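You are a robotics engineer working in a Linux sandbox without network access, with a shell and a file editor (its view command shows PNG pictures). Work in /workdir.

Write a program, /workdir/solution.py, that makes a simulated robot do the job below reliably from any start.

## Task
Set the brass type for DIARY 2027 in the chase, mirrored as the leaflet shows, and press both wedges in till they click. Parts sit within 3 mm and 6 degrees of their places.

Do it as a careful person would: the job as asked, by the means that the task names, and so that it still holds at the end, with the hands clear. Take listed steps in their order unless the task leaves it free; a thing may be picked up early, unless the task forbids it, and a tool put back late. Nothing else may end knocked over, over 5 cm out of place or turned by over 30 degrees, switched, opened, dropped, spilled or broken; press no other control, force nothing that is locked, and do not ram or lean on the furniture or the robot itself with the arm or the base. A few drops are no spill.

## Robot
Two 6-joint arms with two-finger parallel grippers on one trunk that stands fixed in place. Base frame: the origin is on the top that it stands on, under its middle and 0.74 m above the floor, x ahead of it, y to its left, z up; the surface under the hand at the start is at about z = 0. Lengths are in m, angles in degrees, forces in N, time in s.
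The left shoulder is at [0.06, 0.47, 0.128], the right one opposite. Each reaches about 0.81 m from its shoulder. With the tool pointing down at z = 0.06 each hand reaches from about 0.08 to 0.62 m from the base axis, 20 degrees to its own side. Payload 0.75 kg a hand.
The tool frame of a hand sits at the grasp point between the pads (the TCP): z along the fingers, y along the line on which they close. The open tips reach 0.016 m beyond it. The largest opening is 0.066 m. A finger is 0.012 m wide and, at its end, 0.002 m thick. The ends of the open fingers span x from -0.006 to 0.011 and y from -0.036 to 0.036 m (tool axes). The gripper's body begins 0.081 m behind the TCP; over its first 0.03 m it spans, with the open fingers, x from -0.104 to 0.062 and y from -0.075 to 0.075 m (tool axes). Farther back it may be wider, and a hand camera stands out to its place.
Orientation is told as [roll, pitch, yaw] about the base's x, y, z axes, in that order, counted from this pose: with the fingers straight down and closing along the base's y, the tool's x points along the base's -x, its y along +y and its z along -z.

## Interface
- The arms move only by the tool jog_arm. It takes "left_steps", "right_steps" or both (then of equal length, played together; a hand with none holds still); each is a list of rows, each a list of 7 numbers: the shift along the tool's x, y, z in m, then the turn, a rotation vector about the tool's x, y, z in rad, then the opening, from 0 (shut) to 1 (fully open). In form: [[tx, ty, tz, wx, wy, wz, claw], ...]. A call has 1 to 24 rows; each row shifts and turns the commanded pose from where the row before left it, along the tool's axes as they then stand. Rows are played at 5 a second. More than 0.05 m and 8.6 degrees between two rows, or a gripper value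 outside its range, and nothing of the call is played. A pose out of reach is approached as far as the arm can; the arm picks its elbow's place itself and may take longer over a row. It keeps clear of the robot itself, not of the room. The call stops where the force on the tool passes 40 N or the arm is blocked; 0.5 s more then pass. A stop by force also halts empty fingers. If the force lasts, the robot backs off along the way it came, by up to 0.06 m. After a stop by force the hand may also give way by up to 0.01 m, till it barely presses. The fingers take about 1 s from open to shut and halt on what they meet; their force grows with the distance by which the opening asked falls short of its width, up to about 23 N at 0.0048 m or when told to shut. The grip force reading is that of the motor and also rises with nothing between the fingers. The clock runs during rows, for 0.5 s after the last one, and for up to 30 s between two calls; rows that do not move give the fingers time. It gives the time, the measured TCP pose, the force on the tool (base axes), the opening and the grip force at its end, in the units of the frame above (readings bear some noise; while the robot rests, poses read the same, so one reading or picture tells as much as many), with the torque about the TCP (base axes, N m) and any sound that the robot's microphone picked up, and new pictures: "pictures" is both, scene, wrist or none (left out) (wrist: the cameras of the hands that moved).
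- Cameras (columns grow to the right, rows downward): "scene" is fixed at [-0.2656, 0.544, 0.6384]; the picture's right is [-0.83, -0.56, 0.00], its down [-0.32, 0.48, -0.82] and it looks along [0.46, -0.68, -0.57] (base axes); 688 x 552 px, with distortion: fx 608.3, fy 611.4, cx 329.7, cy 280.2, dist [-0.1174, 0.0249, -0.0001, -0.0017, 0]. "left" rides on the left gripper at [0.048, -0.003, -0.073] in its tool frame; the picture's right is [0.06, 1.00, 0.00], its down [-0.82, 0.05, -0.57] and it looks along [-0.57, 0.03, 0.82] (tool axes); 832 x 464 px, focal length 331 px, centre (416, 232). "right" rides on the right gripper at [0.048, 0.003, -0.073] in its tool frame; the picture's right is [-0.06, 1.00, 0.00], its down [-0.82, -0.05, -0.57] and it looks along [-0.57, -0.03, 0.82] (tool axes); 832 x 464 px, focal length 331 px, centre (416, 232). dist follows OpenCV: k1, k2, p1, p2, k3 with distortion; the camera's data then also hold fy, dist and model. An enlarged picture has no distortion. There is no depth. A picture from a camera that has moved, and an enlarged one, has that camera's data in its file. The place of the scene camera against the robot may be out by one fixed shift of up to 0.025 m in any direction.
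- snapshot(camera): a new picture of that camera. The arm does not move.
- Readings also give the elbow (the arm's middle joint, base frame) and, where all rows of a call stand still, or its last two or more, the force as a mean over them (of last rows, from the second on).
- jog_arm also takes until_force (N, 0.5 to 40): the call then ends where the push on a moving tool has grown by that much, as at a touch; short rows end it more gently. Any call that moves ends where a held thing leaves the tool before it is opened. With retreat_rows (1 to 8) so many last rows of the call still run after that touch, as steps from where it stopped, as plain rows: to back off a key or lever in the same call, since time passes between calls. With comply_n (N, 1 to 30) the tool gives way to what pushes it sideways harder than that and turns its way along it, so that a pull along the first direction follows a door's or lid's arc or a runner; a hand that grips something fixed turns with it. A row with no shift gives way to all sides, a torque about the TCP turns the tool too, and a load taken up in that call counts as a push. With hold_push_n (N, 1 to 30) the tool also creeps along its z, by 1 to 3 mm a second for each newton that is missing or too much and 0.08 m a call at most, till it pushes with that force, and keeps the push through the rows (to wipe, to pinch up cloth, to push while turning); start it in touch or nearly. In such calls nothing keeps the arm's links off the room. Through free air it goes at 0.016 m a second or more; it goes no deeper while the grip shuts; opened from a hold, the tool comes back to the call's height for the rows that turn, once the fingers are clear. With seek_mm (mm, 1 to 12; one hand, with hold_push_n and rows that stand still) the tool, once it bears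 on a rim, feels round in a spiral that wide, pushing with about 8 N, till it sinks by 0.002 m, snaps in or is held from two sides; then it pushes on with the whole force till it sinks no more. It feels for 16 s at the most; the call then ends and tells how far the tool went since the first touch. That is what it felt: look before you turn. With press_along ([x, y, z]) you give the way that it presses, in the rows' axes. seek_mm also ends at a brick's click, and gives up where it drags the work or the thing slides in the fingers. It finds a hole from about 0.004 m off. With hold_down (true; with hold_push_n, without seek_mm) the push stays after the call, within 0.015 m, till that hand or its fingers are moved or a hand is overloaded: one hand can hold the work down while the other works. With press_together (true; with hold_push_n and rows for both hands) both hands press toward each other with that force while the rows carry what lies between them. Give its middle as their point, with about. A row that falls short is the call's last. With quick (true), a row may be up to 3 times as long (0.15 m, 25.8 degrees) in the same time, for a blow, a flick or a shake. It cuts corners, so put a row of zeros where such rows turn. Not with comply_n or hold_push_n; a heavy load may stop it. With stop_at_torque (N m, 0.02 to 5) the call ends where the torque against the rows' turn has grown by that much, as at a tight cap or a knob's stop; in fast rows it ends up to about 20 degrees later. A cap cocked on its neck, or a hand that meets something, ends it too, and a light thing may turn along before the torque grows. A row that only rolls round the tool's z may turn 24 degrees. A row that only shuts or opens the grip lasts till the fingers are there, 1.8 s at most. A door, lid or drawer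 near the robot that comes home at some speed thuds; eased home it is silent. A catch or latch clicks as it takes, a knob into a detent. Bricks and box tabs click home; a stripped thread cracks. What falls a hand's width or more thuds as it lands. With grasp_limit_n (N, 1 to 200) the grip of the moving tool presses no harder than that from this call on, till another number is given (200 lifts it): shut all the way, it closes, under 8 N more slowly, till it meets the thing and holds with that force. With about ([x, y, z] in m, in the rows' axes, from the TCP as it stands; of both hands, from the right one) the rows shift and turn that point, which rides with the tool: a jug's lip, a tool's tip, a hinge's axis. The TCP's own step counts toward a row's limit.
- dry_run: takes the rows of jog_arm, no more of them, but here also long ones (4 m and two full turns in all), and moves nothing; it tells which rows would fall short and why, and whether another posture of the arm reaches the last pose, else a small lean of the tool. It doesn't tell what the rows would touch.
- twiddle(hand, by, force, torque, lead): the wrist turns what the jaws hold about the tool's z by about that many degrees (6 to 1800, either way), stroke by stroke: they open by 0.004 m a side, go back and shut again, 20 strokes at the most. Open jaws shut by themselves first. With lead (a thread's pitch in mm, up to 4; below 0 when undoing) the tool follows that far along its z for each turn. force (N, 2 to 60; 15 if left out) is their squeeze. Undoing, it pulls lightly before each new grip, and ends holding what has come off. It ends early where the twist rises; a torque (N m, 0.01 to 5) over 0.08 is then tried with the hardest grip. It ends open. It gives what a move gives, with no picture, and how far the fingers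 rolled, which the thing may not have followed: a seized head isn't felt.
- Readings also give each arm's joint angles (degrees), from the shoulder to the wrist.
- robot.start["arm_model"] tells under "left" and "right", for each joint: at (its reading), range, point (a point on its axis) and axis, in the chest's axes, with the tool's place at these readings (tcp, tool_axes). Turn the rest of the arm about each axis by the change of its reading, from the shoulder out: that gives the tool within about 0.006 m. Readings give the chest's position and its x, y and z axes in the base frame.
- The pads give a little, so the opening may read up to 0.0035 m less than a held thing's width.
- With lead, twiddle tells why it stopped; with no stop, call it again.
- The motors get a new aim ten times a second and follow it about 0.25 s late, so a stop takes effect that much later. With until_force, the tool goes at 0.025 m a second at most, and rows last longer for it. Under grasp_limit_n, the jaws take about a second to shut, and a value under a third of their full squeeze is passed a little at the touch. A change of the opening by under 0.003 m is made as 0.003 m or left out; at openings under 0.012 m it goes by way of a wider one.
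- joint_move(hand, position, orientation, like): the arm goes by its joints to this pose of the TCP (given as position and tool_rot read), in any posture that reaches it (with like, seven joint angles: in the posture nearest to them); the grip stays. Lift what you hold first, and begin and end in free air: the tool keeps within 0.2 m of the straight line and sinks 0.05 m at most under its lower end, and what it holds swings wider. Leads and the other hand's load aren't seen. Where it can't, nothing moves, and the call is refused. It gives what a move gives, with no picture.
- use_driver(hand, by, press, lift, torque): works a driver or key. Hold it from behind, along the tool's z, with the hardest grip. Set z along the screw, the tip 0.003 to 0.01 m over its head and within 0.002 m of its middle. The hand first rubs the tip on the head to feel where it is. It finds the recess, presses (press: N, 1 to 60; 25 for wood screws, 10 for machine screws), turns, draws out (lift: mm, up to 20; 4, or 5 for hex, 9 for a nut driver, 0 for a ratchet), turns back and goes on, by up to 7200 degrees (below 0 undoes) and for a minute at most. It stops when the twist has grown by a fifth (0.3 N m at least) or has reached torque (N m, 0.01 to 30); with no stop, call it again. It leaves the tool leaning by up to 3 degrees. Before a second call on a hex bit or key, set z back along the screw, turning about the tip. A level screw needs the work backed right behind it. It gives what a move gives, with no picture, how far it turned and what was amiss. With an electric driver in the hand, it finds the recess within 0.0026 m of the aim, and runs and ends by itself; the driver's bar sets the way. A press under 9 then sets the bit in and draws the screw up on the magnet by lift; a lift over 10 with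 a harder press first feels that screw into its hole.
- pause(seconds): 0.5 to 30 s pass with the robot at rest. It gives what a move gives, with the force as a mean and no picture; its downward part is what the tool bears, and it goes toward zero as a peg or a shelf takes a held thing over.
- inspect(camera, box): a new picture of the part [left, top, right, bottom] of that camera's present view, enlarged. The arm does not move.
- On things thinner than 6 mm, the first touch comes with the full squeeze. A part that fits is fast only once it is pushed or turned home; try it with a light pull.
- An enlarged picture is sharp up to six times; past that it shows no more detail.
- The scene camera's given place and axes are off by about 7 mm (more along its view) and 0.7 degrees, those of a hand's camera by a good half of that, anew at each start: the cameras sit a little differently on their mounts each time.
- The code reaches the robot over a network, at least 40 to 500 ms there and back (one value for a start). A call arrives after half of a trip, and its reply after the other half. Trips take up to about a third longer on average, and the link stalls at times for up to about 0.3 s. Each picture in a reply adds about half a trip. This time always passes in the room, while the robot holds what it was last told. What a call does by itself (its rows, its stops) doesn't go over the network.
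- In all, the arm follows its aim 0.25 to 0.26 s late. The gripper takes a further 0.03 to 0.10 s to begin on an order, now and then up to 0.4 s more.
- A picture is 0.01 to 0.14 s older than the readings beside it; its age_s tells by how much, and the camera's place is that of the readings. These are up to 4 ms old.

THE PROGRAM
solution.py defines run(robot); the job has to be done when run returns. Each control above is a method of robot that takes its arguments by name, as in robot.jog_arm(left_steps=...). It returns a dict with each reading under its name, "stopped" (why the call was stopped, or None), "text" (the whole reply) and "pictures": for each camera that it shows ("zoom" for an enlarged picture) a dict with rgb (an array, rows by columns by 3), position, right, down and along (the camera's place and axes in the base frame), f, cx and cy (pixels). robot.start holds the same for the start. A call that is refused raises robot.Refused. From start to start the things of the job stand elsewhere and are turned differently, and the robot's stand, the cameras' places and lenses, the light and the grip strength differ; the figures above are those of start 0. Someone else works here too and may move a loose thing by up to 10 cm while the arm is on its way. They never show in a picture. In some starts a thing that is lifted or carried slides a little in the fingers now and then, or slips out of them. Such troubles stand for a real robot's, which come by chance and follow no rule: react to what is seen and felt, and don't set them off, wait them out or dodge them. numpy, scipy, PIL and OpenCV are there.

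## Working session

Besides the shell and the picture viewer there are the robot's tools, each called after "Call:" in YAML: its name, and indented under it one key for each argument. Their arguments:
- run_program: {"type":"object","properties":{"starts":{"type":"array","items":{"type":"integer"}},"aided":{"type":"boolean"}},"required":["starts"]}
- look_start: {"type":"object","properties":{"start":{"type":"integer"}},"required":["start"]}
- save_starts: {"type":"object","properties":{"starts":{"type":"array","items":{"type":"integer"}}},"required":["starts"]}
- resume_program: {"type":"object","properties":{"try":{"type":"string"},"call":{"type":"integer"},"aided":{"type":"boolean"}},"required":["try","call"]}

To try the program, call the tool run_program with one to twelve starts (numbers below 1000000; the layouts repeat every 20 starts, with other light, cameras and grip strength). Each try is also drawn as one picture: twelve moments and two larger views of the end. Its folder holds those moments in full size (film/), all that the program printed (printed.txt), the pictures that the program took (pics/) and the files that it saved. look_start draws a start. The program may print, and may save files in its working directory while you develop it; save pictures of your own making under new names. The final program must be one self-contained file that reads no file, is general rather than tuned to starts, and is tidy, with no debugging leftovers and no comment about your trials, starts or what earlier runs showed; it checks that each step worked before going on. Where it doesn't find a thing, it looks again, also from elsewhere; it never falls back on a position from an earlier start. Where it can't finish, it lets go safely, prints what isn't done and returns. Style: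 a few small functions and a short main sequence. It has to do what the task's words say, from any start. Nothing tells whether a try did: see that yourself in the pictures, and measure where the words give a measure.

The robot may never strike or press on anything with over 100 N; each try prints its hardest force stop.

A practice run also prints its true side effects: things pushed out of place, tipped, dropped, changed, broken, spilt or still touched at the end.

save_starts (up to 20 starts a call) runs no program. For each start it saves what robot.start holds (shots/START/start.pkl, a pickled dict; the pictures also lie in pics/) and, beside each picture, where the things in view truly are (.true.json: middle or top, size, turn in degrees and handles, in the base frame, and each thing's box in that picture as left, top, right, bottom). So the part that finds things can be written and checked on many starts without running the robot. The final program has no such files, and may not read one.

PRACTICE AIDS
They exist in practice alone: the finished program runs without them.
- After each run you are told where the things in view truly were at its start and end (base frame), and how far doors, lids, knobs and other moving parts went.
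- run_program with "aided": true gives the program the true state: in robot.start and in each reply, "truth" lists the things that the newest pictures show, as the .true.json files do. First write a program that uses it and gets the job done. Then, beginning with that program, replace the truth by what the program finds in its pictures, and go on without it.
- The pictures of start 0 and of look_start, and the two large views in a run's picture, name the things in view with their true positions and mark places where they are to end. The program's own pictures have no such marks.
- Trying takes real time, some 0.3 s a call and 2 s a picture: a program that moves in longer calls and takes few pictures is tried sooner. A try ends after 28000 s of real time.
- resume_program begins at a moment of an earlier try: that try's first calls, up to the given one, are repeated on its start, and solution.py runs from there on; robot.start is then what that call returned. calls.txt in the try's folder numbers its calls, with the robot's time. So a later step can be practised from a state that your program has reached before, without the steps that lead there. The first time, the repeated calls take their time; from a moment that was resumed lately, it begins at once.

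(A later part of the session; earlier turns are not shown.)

View /workdir/pics/scenes0.png

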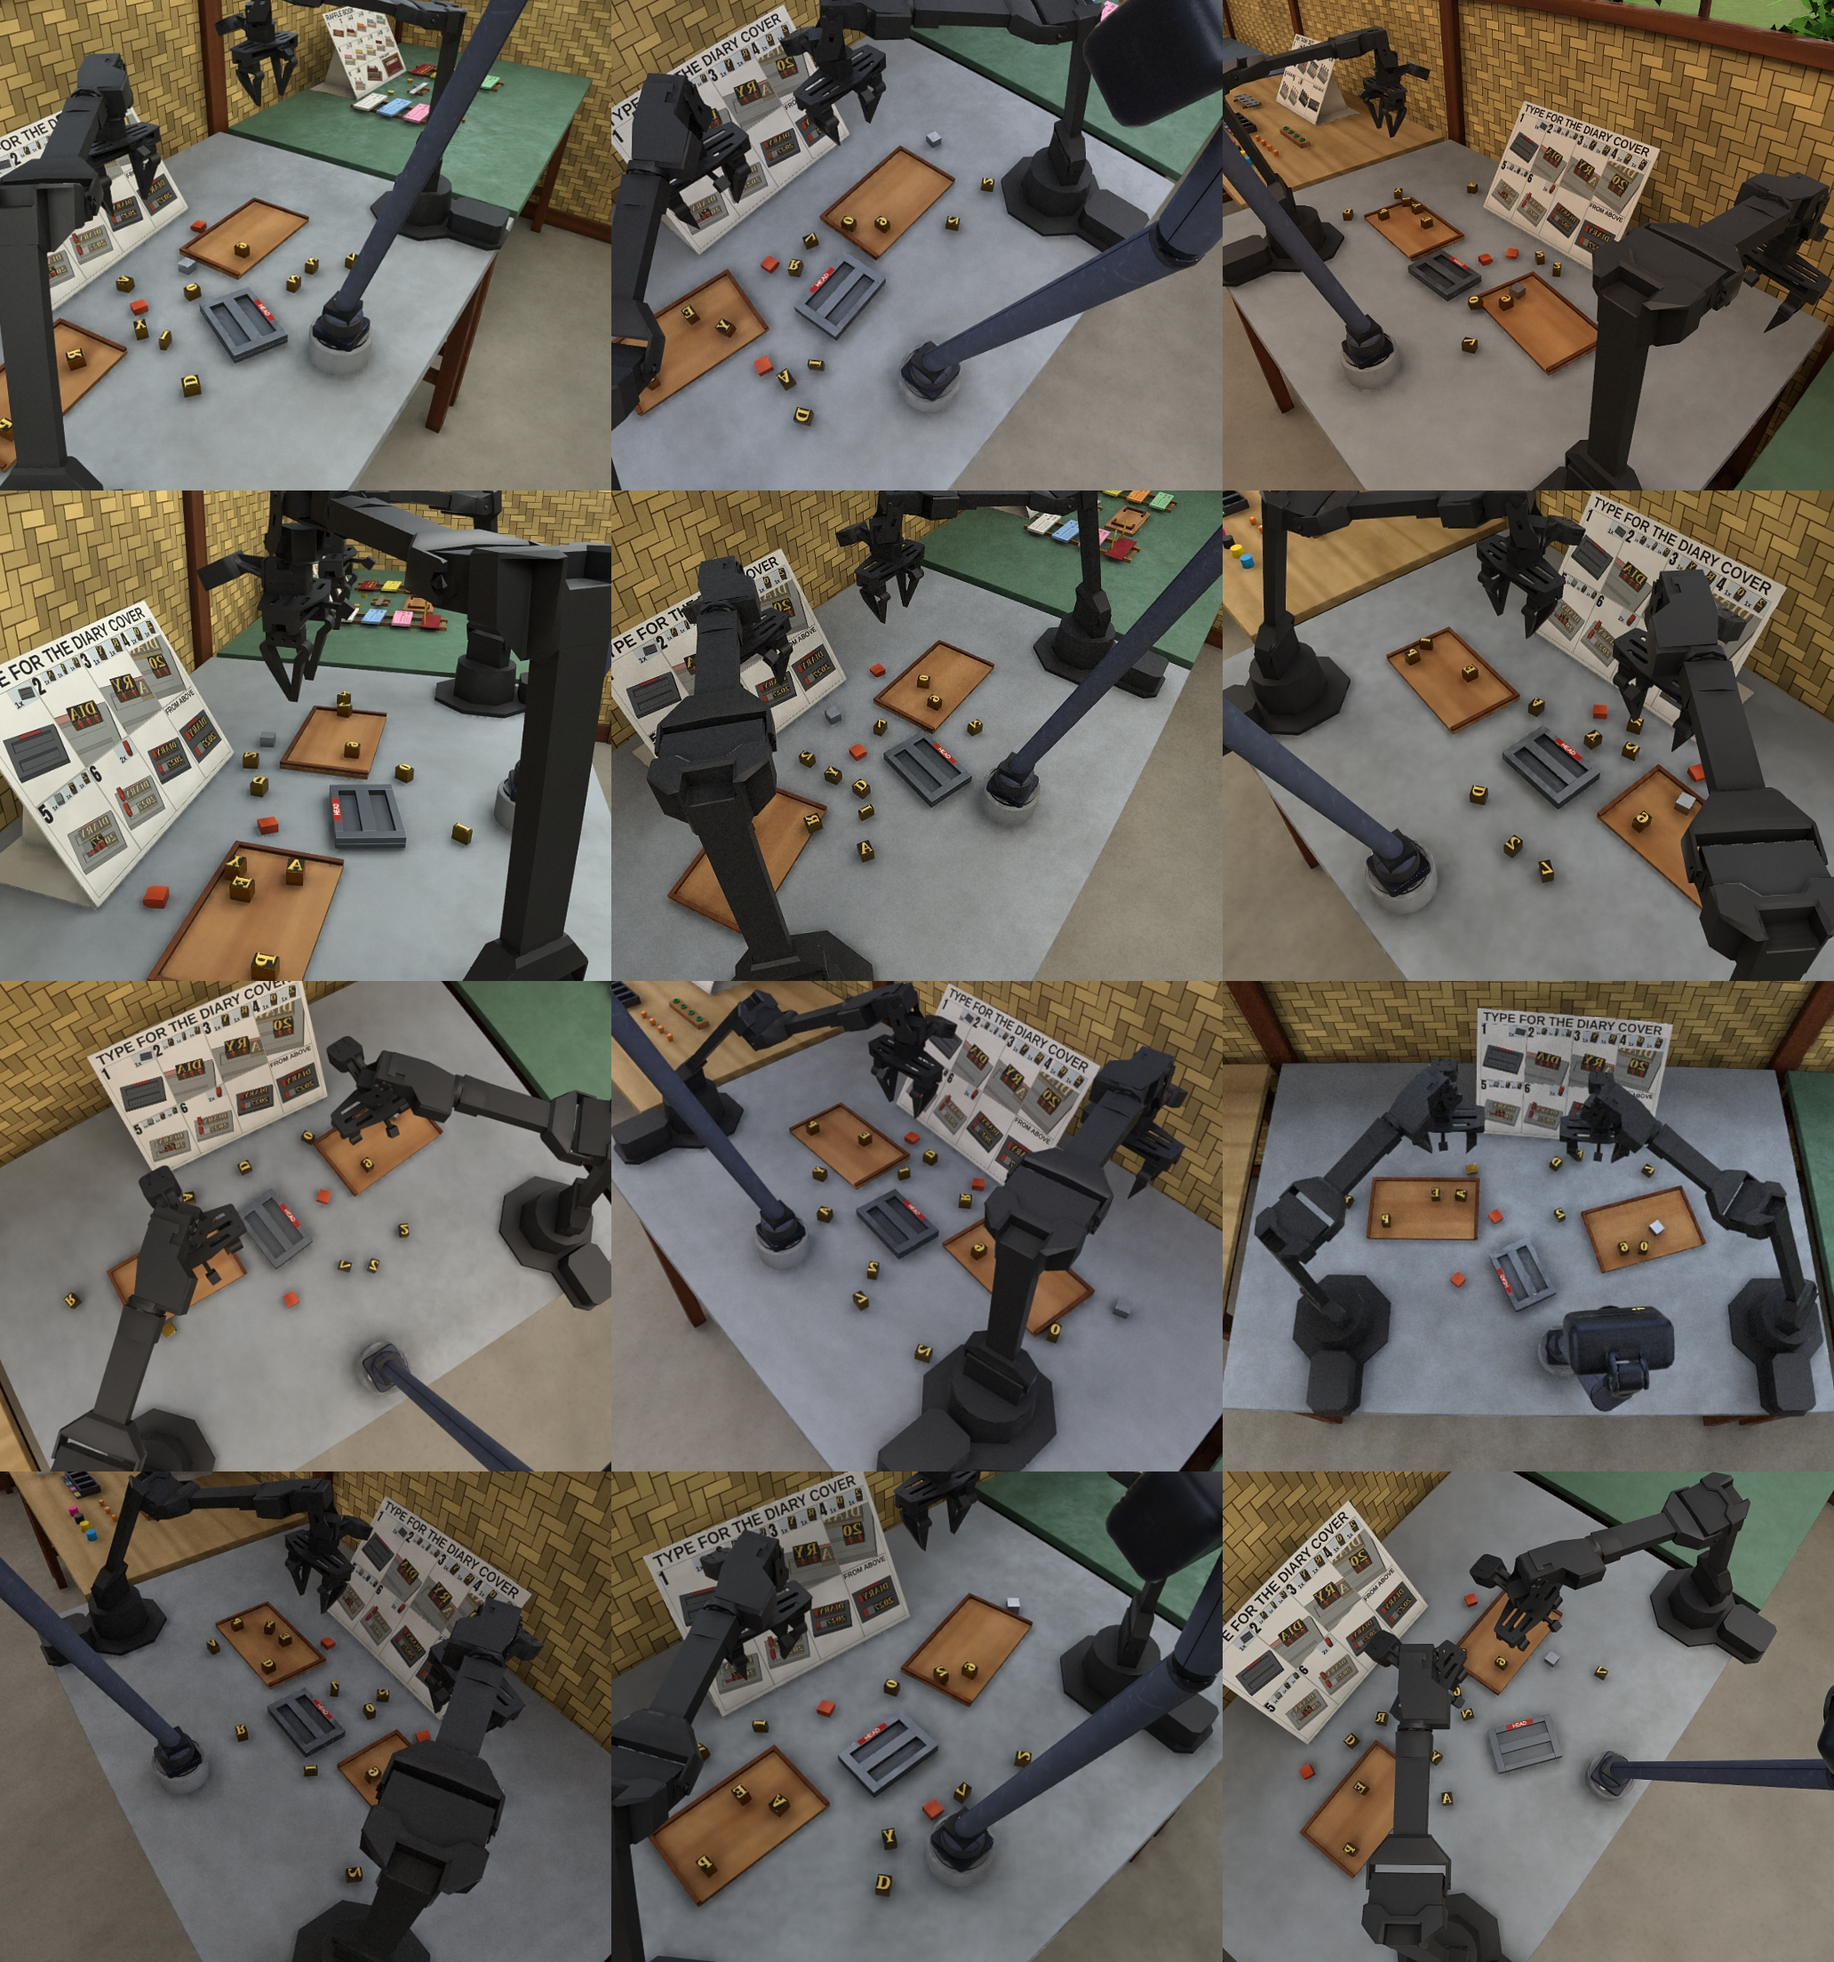

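```bash
cd /workdir; cat > solution.py <<'E'
import numpy as np
def run(robot):
    print(dir(robot))
    r=robot.inspect(camera='scene',box=[0,120,280,470])
    print(r['text']); print({k:(v if k!='rgb' else v.shape) for k,v in r['pictures']['zoom'].items()})
    r=robot.inspect(camera='scene',box=[0,140,180,320])
    r=robot.inspect(camera='scene',box=[40,250,180,440])
    r=robot.inspect(camera='scene',box=[140,220,270,380])
    r=robot.inspect(camera='scene',box=[360,320,470,410])
    r=robot.inspect(camera='scene',box=[150,430,210,480])
    r=robot.inspect(camera='left',box=[300,200,600,464])
    print(r['text']); print({k:(v if k!='rgb' else v.shape) for k,v in r['pictures']['zoom'].items()})
    r=robot.inspect(camera='left',box=[0,0,832,464])
    print(r['text']); print({k:(v if k!='rgb' else v.shape) for k,v in r['pictures']['zoom'].items()})
    r=robot.inspect(camera='left',box=[208,0,624,232])
    print(r['text']); print({k:(v if k!='rgb' else v.shape) for k,v in r['pictures']['zoom'].items()})
    print(r.get('truth'))
E
```

```text
(no output)
```

Call:
run_program:
  starts: [3]
  aided: true

```text
start 3: the program ran to its end; ended at 1 s after 9 calls; force stops 0; side effects: none; picture: runs/003_start3/film.png
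truly, at the start (base frame, m): type chase middle [0.236, 0.064, 0.01], turned -75.0 degrees; type letter d middle [0.409, 0.027, 0.012], turned 176.0 degrees; type letter i middle [0.097, 0.08, 0.012], turned -121.0 degrees; type letter a middle [0.297, 0.226, 0.02], turned -172.0 degrees; type letter y middle [0.371, 0.238, 0.02], turned -2.0 degrees; type figure two middle [0.449, -0.051, 0.012], turned 98.0 degrees; type figure nought middle [0.192, -0.073, 0.012], turned 58.0 degrees; type figure two middle [0.348, -0.361, 0.012], turned -32.0 degrees; type figure seven middle [0.332, -0.282, 0.02], turned -104.0 degrees; blank quad middle [0.446, -0.137, 0.01], turned -84.0 degrees; locking wedge middle [0.452, 0.302, 0.007], turned 10.0 degrees; locking wedge middle [0.367, 0.119, 0.007], turned -57.0 degrees; type figure six middle [0.287, -0.116, 0.02], turned -90.0 degrees; figure galley middle [0.325, -0.18, 0.007], turned -90.0 degrees; type letter e middle [0.35, 0.274, 0.02], turned -90.0 degrees; letter galley middle [0.323, 0.302, 0.007], turned -91.0 degrees
truly, at the end (base frame, m): type chase middle [0.236, 0.064, 0.01], turned -75.0 degrees; type letter d middle [0.409, 0.027, 0.012], turned 176.0 degrees; type letter i middle [0.097, 0.08, 0.012], turned -121.0 degrees; type letter a middle [0.297, 0.226, 0.02], turned -172.0 degrees; type letter y middle [0.371, 0.238, 0.02], turned -2.0 degrees; type figure two middle [0.449, -0.051, 0.012], turned 98.0 degrees; type figure nought middle [0.192, -0.073, 0.012], turned 58.0 degrees; type figure two middle [0.348, -0.361, 0.012], turned -32.0 degrees; type figure seven middle [0.332, -0.282, 0.02], turned -104.0 degrees; blank quad middle [0.446, -0.137, 0.01], turned -84.0 degrees; locking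 wedge middle [0.452, 0.302, 0.007], turned 10.0 degrees; locking wedge middle [0.367, 0.119, 0.007], turned -57.0 degrees; type figure six middle [0.287, -0.116, 0.02], turned -90.0 degrees; figure galley middle [0.325, -0.18, 0.007], turned -90.0 degrees; type letter e middle [0.35, 0.274, 0.02], turned -90.0 degrees; letter galley middle [0.323, 0.302, 0.007], turned -91.0 degrees
574,  0.9983,  0.0091]), 'down': array([0.8203, 0.042 , 0.5704]), 'along': array([ 0.5691,  0.0402, -0.8213]), 'f': 661.5, 'cx': 416.0, 'cy': 464.0, 'age_s': 0.032, 'rgb': (464, 832, 3)}
[{'name': 'type chase', 'centre': [0.236, 0.064, 0.01], 'size': [0.141, 0.096, 0.02], 'yaw': -75.0, 'tilt': 0, 'foot_top_z': [0.0, 0.02]}, {'name': 'type letter d', 'centre': [0.409, 0.027, 0.012], 'size': [0.021, 0.025, 0.023], 'yaw': 176.0, 'tilt': 0, 'foot_top_z': [0.0, 0.023]}, {'name': 'type letter i', 'centre': [0.097, 0.08, 0.012], 'size': [0.011, 0.025, 0.023], 'yaw': -121.0, 'tilt': 0, 'foot_top_z': [0.0, 0.023]}, {'name': 'type letter a', 'centre': [0.297, 0.226, 0.02], 'size': [0.021, 0.025, 0.023], 'yaw': -172.0, 'tilt': 0, 'foot_top_z': [0.008, 0.031]}, {'name': 'type letter y', 'centre': [0.371, 0.238, 0.02], 'size': [0.02, 0.025, 0.023], 'yaw': -2.0, 'tilt': 0, 'foot_top_z': [0.008, 0.031]}, {'name': 'type figure two', 'centre': [0.449, -0.051, 0.012], 'size': [0.018, 0.025, 0.023], 'yaw': 98.0, 'tilt': 0, 'foot_top_z': [0.0, 0.023]}, {'name': 'type figure nought', 'centre': [0.192, -0.073, 0.012], 'size': [0.018, 0.025, 0.023], 'yaw': 58.0, 'tilt': 0, 'foot_top_z': [0.0, 0.023]}, {'name': 'type figure two', 'centre': [0.348, -0.361, 0.012], 'size': [0.018, 0.025, 0.023], 'yaw': -32.0, 'tilt': 0, 'foot_top_z': [0.0, 0.023]}, {'name': 'type figure seven', 'centre': [0.332, -0.282, 0.02], 'size':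 [0.018, 0.025, 0.023], 'yaw': -104.0, 'tilt': 0, 'foot_top_z': [0.008, 0.031]}, {'name': 'blank quad', 'centre': [0.446, -0.137, 0.01], 'size': [0.024, 0.025, 0.02], 'yaw': -84.0, 'tilt': 0, 'foot_top_z': [0.0, 0.02]}, {'name': 'locking wedge', 'centre': [0.452, 0.302, 0.007], 'size': [0.014, 0.025, 0.026], 'yaw': 10.0, 'tilt': 90, 'foot_top_z': [0.0, 0.014]}, {'name': 'locking wedge', 'centre': [0.367, 0.119, 0.007], 'size': [0.014, 0.025, 0.026], 'yaw': -57.0, 'tilt': 90, 'foot_top_z': [0.0, 0.014]}, {'name': 'type figure six', 'centre': [0.287, -0.116, 0.02], 'size': [0.018, 0.025, 0.023], 'yaw': -90.0, 'tilt': 0, 'foot_top_z': [0.008, 0.031]}, {'name': 'figure galley', 'centre': [0.325, -0.18, 0.007], 'size': [0.25, 0.15, 0.014], 'yaw': -90.0, 'tilt': 0, 'foot_top_z': [0.0, 0.014]}, {'name': 'type letter e', 'centre': [0.35, 0.274, 0.02], 'size': [0.019, 0.025, 0.023], 'yaw': -90.0, 'tilt': 0, 'foot_top_z': [0.008, 0.031]}, {'name': 'letter galley', 'centre': [0.323, 0.302, 0.007], 'size': [0.25, 0.15, 0.014], 'yaw': -91.0, 'tilt': 0, 'foot_top_z': [0.0, 0.014]}]
```

```bash
cd /workdir; ls -R runs/003_start3; cut -c1-600 runs/003_start3/printed.txt | head -60; cat runs/003_start3/calls.txt
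```

```text
runs/003_start3:
calls.txt
film
film.png
pics
printed.txt
solution.py

runs/003_start3/film:
00_0s.png
01_0s.png
02_0s.png
03_0s.png
04_0s.png
05_0s.png
06_1s.png
07_1s.png
08_1s.png
09_1s.png
10_1s.png
11_1s.png

runs/003_start3/pics:
000_left.json
000_left.png
000_right.json
000_right.png
000_scene.json
000_scene.png
001_zoom.json
001_zoom.png
002_zoom.json
002_zoom.png
003_zoom.json
003_zoom.png
004_zoom.json
004_zoom.png
005_zoom.json
005_zoom.png
006_zoom.json
006_zoom.png
007_zoom.json
007_zoom.png
008_zoom.json
008_zoom.png
009_zoom.json
009_zoom.png
['Refused', '__class__', '__copy__', '__deepcopy__', '__delattr__', '__dict__', '__dir__', '__doc__', '__eq__', '__firstlineno__', '__format__', '__ge__', '__getattr__', '__getattribute__', '__getstate__', '__gt__', '__hash__', '__init__', '__init_subclass__', '__le__', '__lt__', '__module__', '__ne__', '__new__', '__reduce__', '__reduce_ex__', '__repr__', '__setattr__', '__sizeof__', '__static_attributes__', '__str__', '__subclasshook__', '__weakref__', '_answer', '_n', 'start']
1.52 times; it has an f, cx and cy of its own
{'position': array([0.1495, 0.782 , 0.493 ]), 'right': array([-0.9639, -0.2661,  0.    ]), 'down': array([-0.1181,  0.4279, -0.896 ]), 'along': array([ 0.2385, -0.8637, -0.444 ]), 'f': 1028.7, 'cx': 578.2, 'cy': 250.3, 'age_s': 0.031, 'rgb': (548, 688, 3)}
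1.76 times; it has an f, cx and cy of its own
{'position': array([0.2622, 0.1707, 0.3244]), 'right': array([-0.0574,  0.9983,  0.0091]), 'down': array([0.8203, 0.042 , 0.5704]), 'along': array([ 0.5691,  0.0402, -0.8213]), 'f': 581.3, 'cx': 356.2, 'cy': 56.2, 'age_s': 0.042, 'rgb': (464, 832, 3)}
1.00 times; it has an f, cx and cy of its own
{'position': array([0.2622, 0.1707, 0.3244]), 'right': array([-0.0574,  0.9983,  0.0091]), 'down': array([0.8203, 0.042 , 0.5704]), 'along': array([ 0.5691,  0.0402, -0.8213]), 'f': 330.8, 'cx': 416.0, 'cy': 232.0, 'age_s': 0.025, 'rgb': (464, 832, 3)}
2.00 times; it has an f, cx and cy of its own
{'position': array([0.2622, 0.1707, 0.3244]), 'right': array([-0.0574,  0.9983,  0.0091]), 'down': array([0.8203, 0.042 , 0.5704]), 'along': array([ 0.5691,  0.0402, -0.8213]), 'f': 661.5, 'cx': 416.0, 'cy': 464.0, 'age_s': 0.032, 'rgb': (464, 832, 3)}
[{'name': 'type chase', 'centre': [0.236, 0.064, 0.01], 'size': [0.141, 0.096, 0.02], 'yaw': -75.0, 'tilt': 0, 'foot_top_z': [0.0, 0.02]}, {'name': 'type letter d', 'centre': [0.409, 0.027, 0.012], 'size': [0.021, 0.025, 0.023], 'yaw': 176.0, 'tilt': 0, 'foot_top_z': [0.0, 0.023]}, {'name': 'type letter i', 'centre': [0.097, 0.08, 0.012], 'size': [0.011, 0.025, 0.023], 'yaw': -121.0, 'tilt': 0, 'foot_top_z': [0.0, 0.023]}, {'name': 'type letter a', 'centre': [0.297, 0.226, 0.02], 'size': [0.021, 0.025, 0.023], 'yaw': -172.0, 'tilt': 0, 'foot_top_z': [0.008, 0.031]}, {'name': 'type letter y', '
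1 0.1 s inspect
2 0.2 s inspect
3 0.4 s inspect
4 0.5 s inspect
5 0.7 s inspect
6 0.8 s inspect
7 1.0 s inspect
8 1.1 s inspect
9 1.3 s inspect
```

```bash
cd /workdir; python3 -c "
from PIL import Image
W=Image.new('RGB',(688*2,552*3))
for i in range(6):
    W.paste(Image.open(f'runs/003_start3/pics/00{i+1}_zoom.png'),(688*(i%2),552*(i//2)))
W.save('pics/a.png')"
```

```text
(no output)
```

View /workdir/pics/a.png

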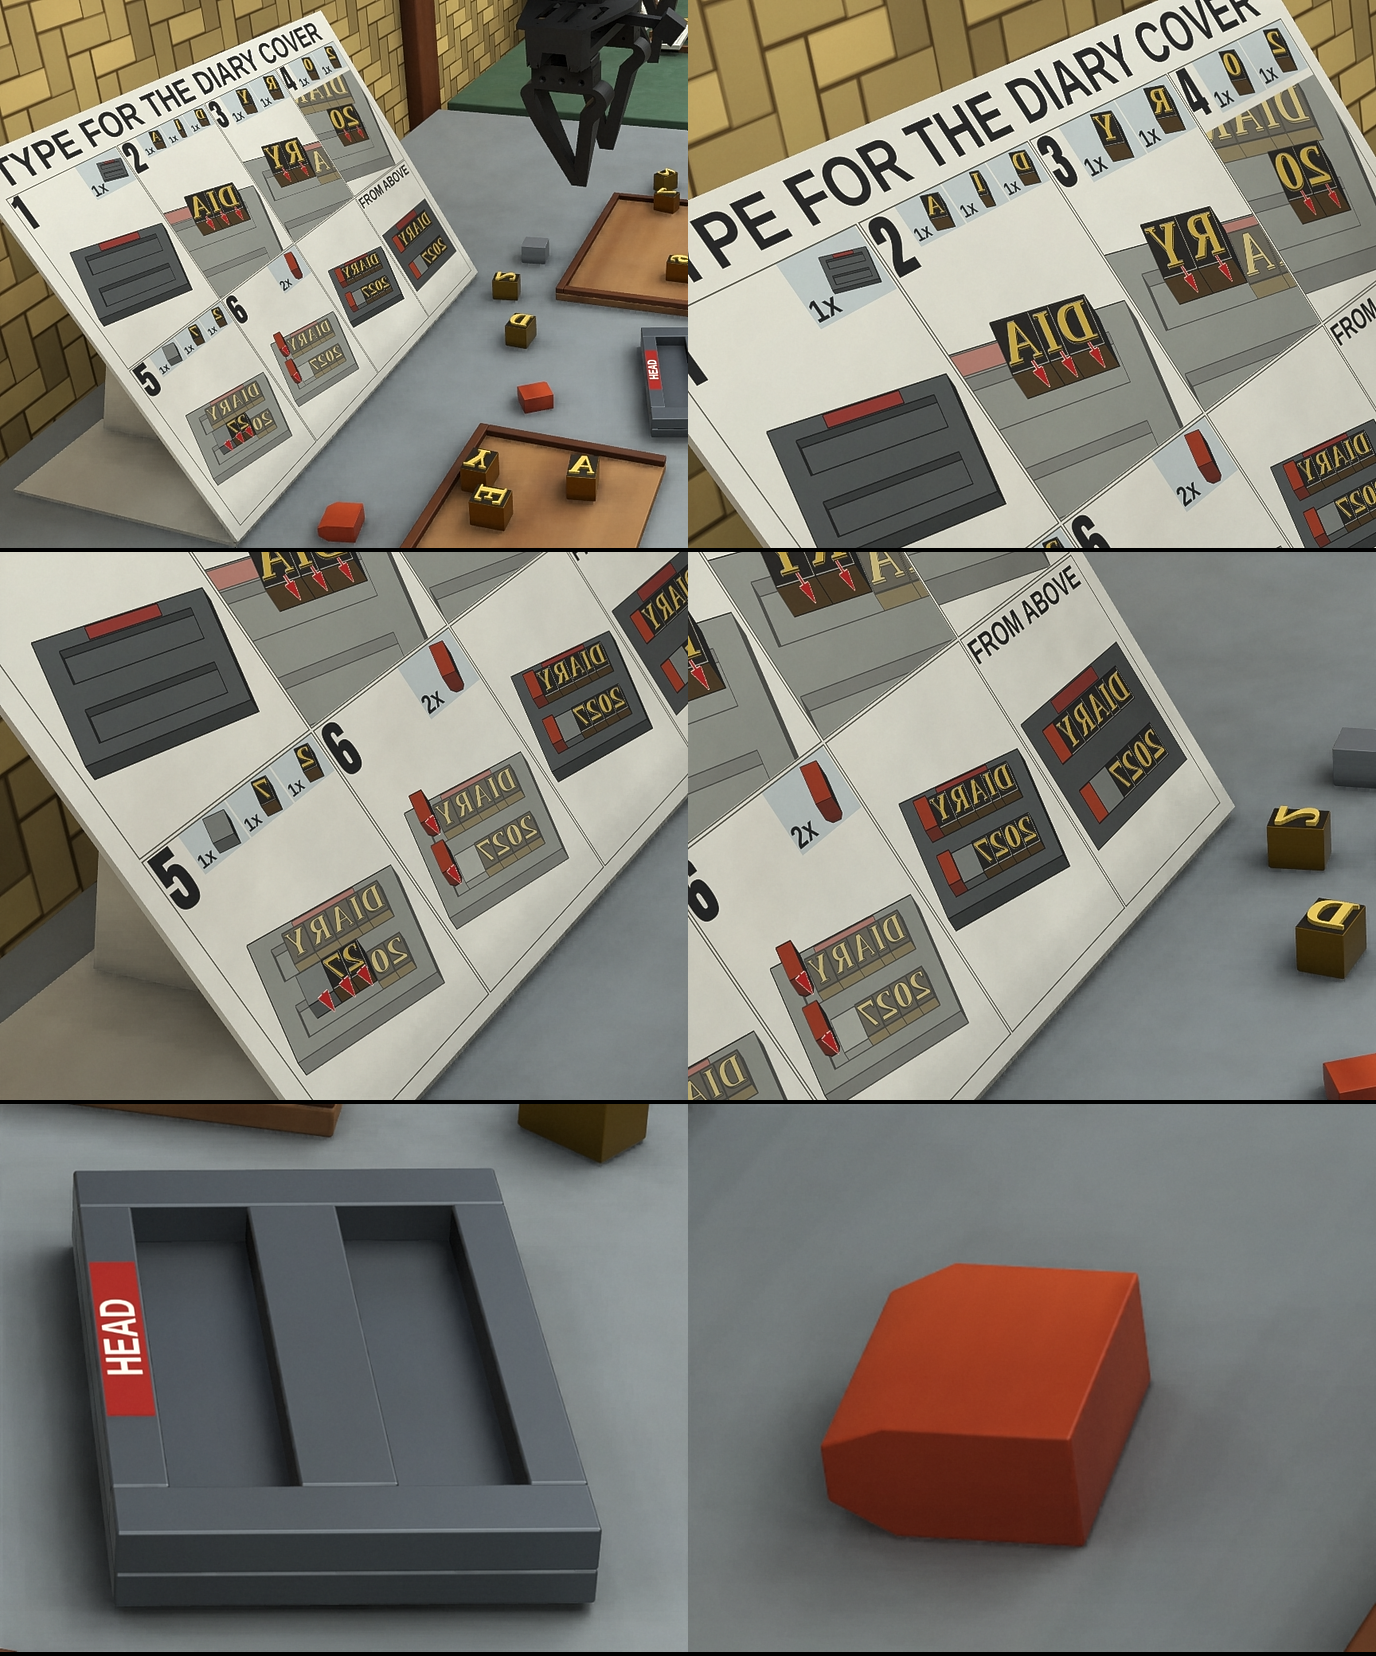

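View /workdir/runs/003_start3/film.png

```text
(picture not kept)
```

```bash
mkdir -p /workdir/dev; cd /workdir; cat > dev/base0.py <<'E'
import numpy as np, pickle, cv2
from scipy.spatial.transform import Rotation as Rot
R0=np.diag([-1.,1,-1])
def pose(R,p):
    T=np.eye(4); T[:3,:3]=R; T[:3,3]=p; return T
def rpy(r): return Rot.from_euler('xyz',r,degrees=True).as_matrix()@R0
def tool(r,h): return pose(rpy(r[h+'_tool_rot']),r[h+'_position'])
LOG=[]
class A:
    def __init__(s,robot,h):
        s.robot=robot; s.h=h; s.cmd=tool(robot.start,h); s.g=1.; s.r=robot.start
    def rows(s,T,step=.03,ang=6,n=None):
        D=np.linalg.inv(s.cmd)@T
        w=Rot.from_matrix(D[:3,:3]).as_rotvec()
        n=n or max(1,int(np.ceil(max(np.linalg.norm(D[:3,3])/step,np.degrees(np.linalg.norm(w))/ang))))
        return [[*(Rot.from_rotvec(-w*i/n).apply(D[:3,3]/n)),*(w/n),s.g] for i in range(n)]
    def go(s,T,tag='',still=0,n=None,**k):
        rows=s.rows(T,n=n)+[[0,0,0,0,0,0,s.g]]*still
        rows=[[float(x) for x in r] for r in rows]
        while rows:
            s.r=s.robot.jog_arm(**{s.h+'_steps':rows[:24]},**k); rows=rows[24:]
        s.cmd=T.copy()
        LOG.append(dict(tag=tag,h=s.h,cmd=T.copy(),r={k:v for k,v in s.r.items() if k!='pictures'}))
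        M=tool(s.r,s.h)
        print(tag,'cmd',np.round(T[:3,3]*1e3,1),'err',np.round((M[:3,3]-T[:3,3])*1e3,1),np.round(np.degrees(Rot.from_matrix(M[:3,:3]@T[:3,:3].T).as_rotvec()),1),s.r[s.h+'_joint angles'],s.r[s.h+'_force'],s.r['stopped'])
        return s.r
    def pic(s,box=None,tag=''):
        r=s.robot.inspect(camera=s.h,box=box) if box else s.robot.snapshot(camera=s.h)
        p=list(r['pictures'].values())[0]
        LOG.append(dict(tag=tag,h=s.h,pic=p,cmd=s.cmd.copy(),r={k:v for k,v in s.r.items() if k!='pictures'},truth=r.get('truth')))
        return p
def save(): pickle.dump(LOG,open('log.pkl','wb'))
E
cat dev/base0.py > solution.py; cat >> solution.py <<'E'
def run(robot):
    a=A(robot,'left')
    a.go(a.cmd,'zero'); print(a.r['text']); print(a.r.keys())
    a.go(a.cmd,'zero')
    T=pose(rpy([0,0,0]),[.24,.064,.10])
    a.go(T,'to'); a.go(T,'zero'); a.go(T,'zero',still=5)
    a.pic()
    for ax in range(3):
        for s,n in ((1,10),(-1,16),(1,6)):
            for i in range(n):
                T=T.copy(); T[ax,3]+=s*.001; a.go(T,f'ax{ax}')
    a.pic()
    r=robot.dry_run(left_steps=[[0,0.,0.02,0,0,0,1],[0,-0.3,0,0,0,0,1]]); print(r)
    r=robot.dry_run(left_steps=[[0,0.,0.02,0,0,0,1],[0.2,0,0,0,0,0,1]]); print(r)
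    r=robot.dry_run(left_steps=[[0,0.,0.02,0,0,0,1]]); print(r)
    robot.inspect(camera='scene',box=[280,150,520,400])
    a.go(pose(rpy([0,0,90]),[.24,.064,.10]),'yaw')
    robot.inspect(camera='scene',box=[280,150,520,400])
    a.pic()
    save()
E
```

```text
(no output)
```

Call:
run_program:
  starts: [3]

```text
start 3: the program ran to its end; ended at 89 s after 110 calls; force stops 0; side effects: none; picture: runs/004_start3/film.png
truly, at the start (base frame, m): type chase middle [0.236, 0.064, 0.01], turned -75.0 degrees; type letter d middle [0.409, 0.027, 0.012], turned 176.0 degrees; type letter i middle [0.097, 0.08, 0.012], turned -121.0 degrees; type letter a middle [0.297, 0.226, 0.02], turned -172.0 degrees; type letter y middle [0.371, 0.238, 0.02], turned -2.0 degrees; type figure two middle [0.449, -0.051, 0.012], turned 98.0 degrees; type figure nought middle [0.192, -0.073, 0.012], turned 58.0 degrees; type figure two middle [0.348, -0.361, 0.012], turned -32.0 degrees; type figure seven middle [0.332, -0.282, 0.02], turned -104.0 degrees; blank quad middle [0.446, -0.137, 0.01], turned -84.0 degrees; locking wedge middle [0.452, 0.302, 0.007], turned 10.0 degrees; locking wedge middle [0.367, 0.119, 0.007], turned -57.0 degrees; type figure six middle [0.287, -0.116, 0.02], turned -90.0 degrees; figure galley middle [0.325, -0.18, 0.007], turned -90.0 degrees; type letter e middle [0.35, 0.274, 0.02], turned -90.0 degrees; letter galley middle [0.323, 0.302, 0.007], turned -91.0 degrees
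truly, at the end (base frame, m): type chase middle [0.236, 0.064, 0.01], turned -75.0 degrees; type letter d middle [0.409, 0.027, 0.012], turned 176.0 degrees; type letter i middle [0.097, 0.08, 0.012], turned -121.0 degrees; type letter a middle [0.297, 0.226, 0.02], turned -172.0 degrees; type letter r middle [0.073, 0.346, 0.012], turned -179.0 degrees; type letter y middle [0.371, 0.238, 0.02], turned -2.0 degrees; type figure two middle [0.449, -0.051, 0.012], turned 98.0 degrees; type figure nought middle [0.192, -0.073, 0.012], turned 58.0 degrees; type figure two middle [0.348, -0.361, 0.012], turned -32.0 degrees; type figure seven middle [0.332, -0.282, 0.02], turned -104.0 degrees; blank quad middle [0.446, -0.137, 0.01], turned -84.0 degrees; locking wedge middle [0.452, 0.302, 0.007], turned 10.0 degrees; locking wedge middle [0.367, 0.119, 0.007], turned -57.0 degrees; type figure six middle [0.287, -0.116, 0.02], turned -90.0 degrees; figure galley middle [0.325, -0.18, 0.007], turned -90.0 degrees; type letter e middle [0.35, 0.274, 0.02], turned -90.0 degrees
.0, 87.0, -0.3, 73.1, 66.3] [0.0, -2.5, 0.9] None
ax2 cmd [240.  64. 101.] err [ 0.1 -1.5  0.2] [ 0.1 -0.3 -0.1] [66.3, 20.1, 0.0, 87.1, -0.3, 72.8, 66.3] [0.8, -3.2, 1.0] None
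ax2 cmd [240.  64. 100.] err [ 0.2 -1.6  1. ] [ 0.1 -0.3 -0.1] [66.3, 20.1, 0.0, 87.1, -0.3, 72.7, 66.3] [1.2, -2.9, 1.9] None
ax2 cmd [240.  64.  99.] err [ 0.4 -1.8  1.5] [-0.1 -0.4 -0.1] [66.3, 20.1, 0.0, 87.2, -0.3, 72.5, 66.3] [0.7, -2.8, 1.1] None
ax2 cmd [240.  64.  98.] err [ 0.5 -2.1  2.2] [-0.2 -0.4 -0.1] [66.3, 20.1, 0.0, 87.3, -0.3, 72.4, 66.3] [1.2, -2.0, 1.1] None
ax2 cmd [240.  64.  97.] err [ 0.4 -2.   2.3] [-0.1 -0.4 -0.1] [66.3, 20.1, 0.0, 87.4, -0.3, 72.2, 66.3] [0.7, -2.3, 0.8] None
ax2 cmd [240.  64.  96.] err [ 0.5 -2.2  3.1] [-0.2 -0.5 -0.1] [66.3, 20.1, 0.0, 87.5, -0.3, 72.1, 66.3] [1.1, -2.0, 0.8] None
ax2 cmd [240.  64.  95.] err [ 0.2 -1.3  2.6] [-0.2 -0.4 -0. ] [66.3, 20.1, 0.0, 87.8, -0.3, 71.9, 66.3] [0.2, -2.5, 0.8] None
ax2 cmd [240.  64.  94.] err [ 0.5 -1.8  3.4] [-0.3 -0.5 -0. ] [66.3, 20.1, 0.0, 87.8, -0.3, 71.6, 66.3] [0.3, -0.9, 1.3] None
ax2 cmd [240.  64.  95.] err [ 0.5 -1.6  2.2] [-0.3 -0.5 -0. ] [66.3, 20.1, 0.0, 87.9, -0.3, 71.6, 66.3] [1.0, -1.3, 1.5] None
ax2 cmd [240.  64.  96.] err [ 0.4 -1.5  1. ] [-0.2 -0.5 -0. ] [66.3, 20.1, 0.0, 87.9, -0.3, 71.6, 66.3] [-0.1, 0.5, 0.3] None
ax2 cmd [240.  64.  97.] err [ 0.2 -0.8 -0.1] [-0.1 -0.4 -0. ] [66.2, 20.1, 0.0, 87.9, -0.3, 71.8, 66.3] [-0.3, 0.7, 0.2] None
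ax2 cmd [240.  64.  98.] err [ 0.  -0.4 -1.1] [ 0.  -0.4  0. ] [66.2, 20.1, 0.0, 87.9, -0.3, 71.9, 66.3] [-0.7, -0.4, -0.2] None
ax2 cmd [240.  64.  99.] err [-0.1  0.1 -1.9] [ 0.2 -0.3  0. ] [66.2, 20.1, 0.0, 87.9, -0.3, 72.1, 66.3] [-1.1, 1.0, -1.7] None
ax2 cmd [240.  64. 100.] err [-0.2  0.3 -2.8] [ 0.3 -0.2  0. ] [66.2, 20.1, 0.0, 87.9, -0.3, 72.2, 66.3] [-1.1, 1.9, -1.1] None
{'stopped': None, 'text': 'left hand would fall short: row 2 (row 2: the arm is stretched; short by 0.149 m and 0.0 degrees; no clear posture reaches the last pose from here)', 'left hand would fall short': 'row 2 (row 2: the arm is stretched; short by 0.149 m and 0.0 degrees; no clear posture reaches the last pose from here)', 'pictures': {}}
{'stopped': None, 'text': 'every row is in reach', 'every row is in reach': '', 'pictures': {}}
{'stopped': None, 'text': 'every row is in reach', 'every row is in reach': '', 'pictures': {}}
yaw cmd [240.  64. 100.] err [-0.4  0.3 -2.5] [ 0.3 -0.1 -0.5] [66.2, 20.1, 0.0, 87.8, -0.2, 72.3, 155.7] [-0.7, -0.3, -0.4] None
```

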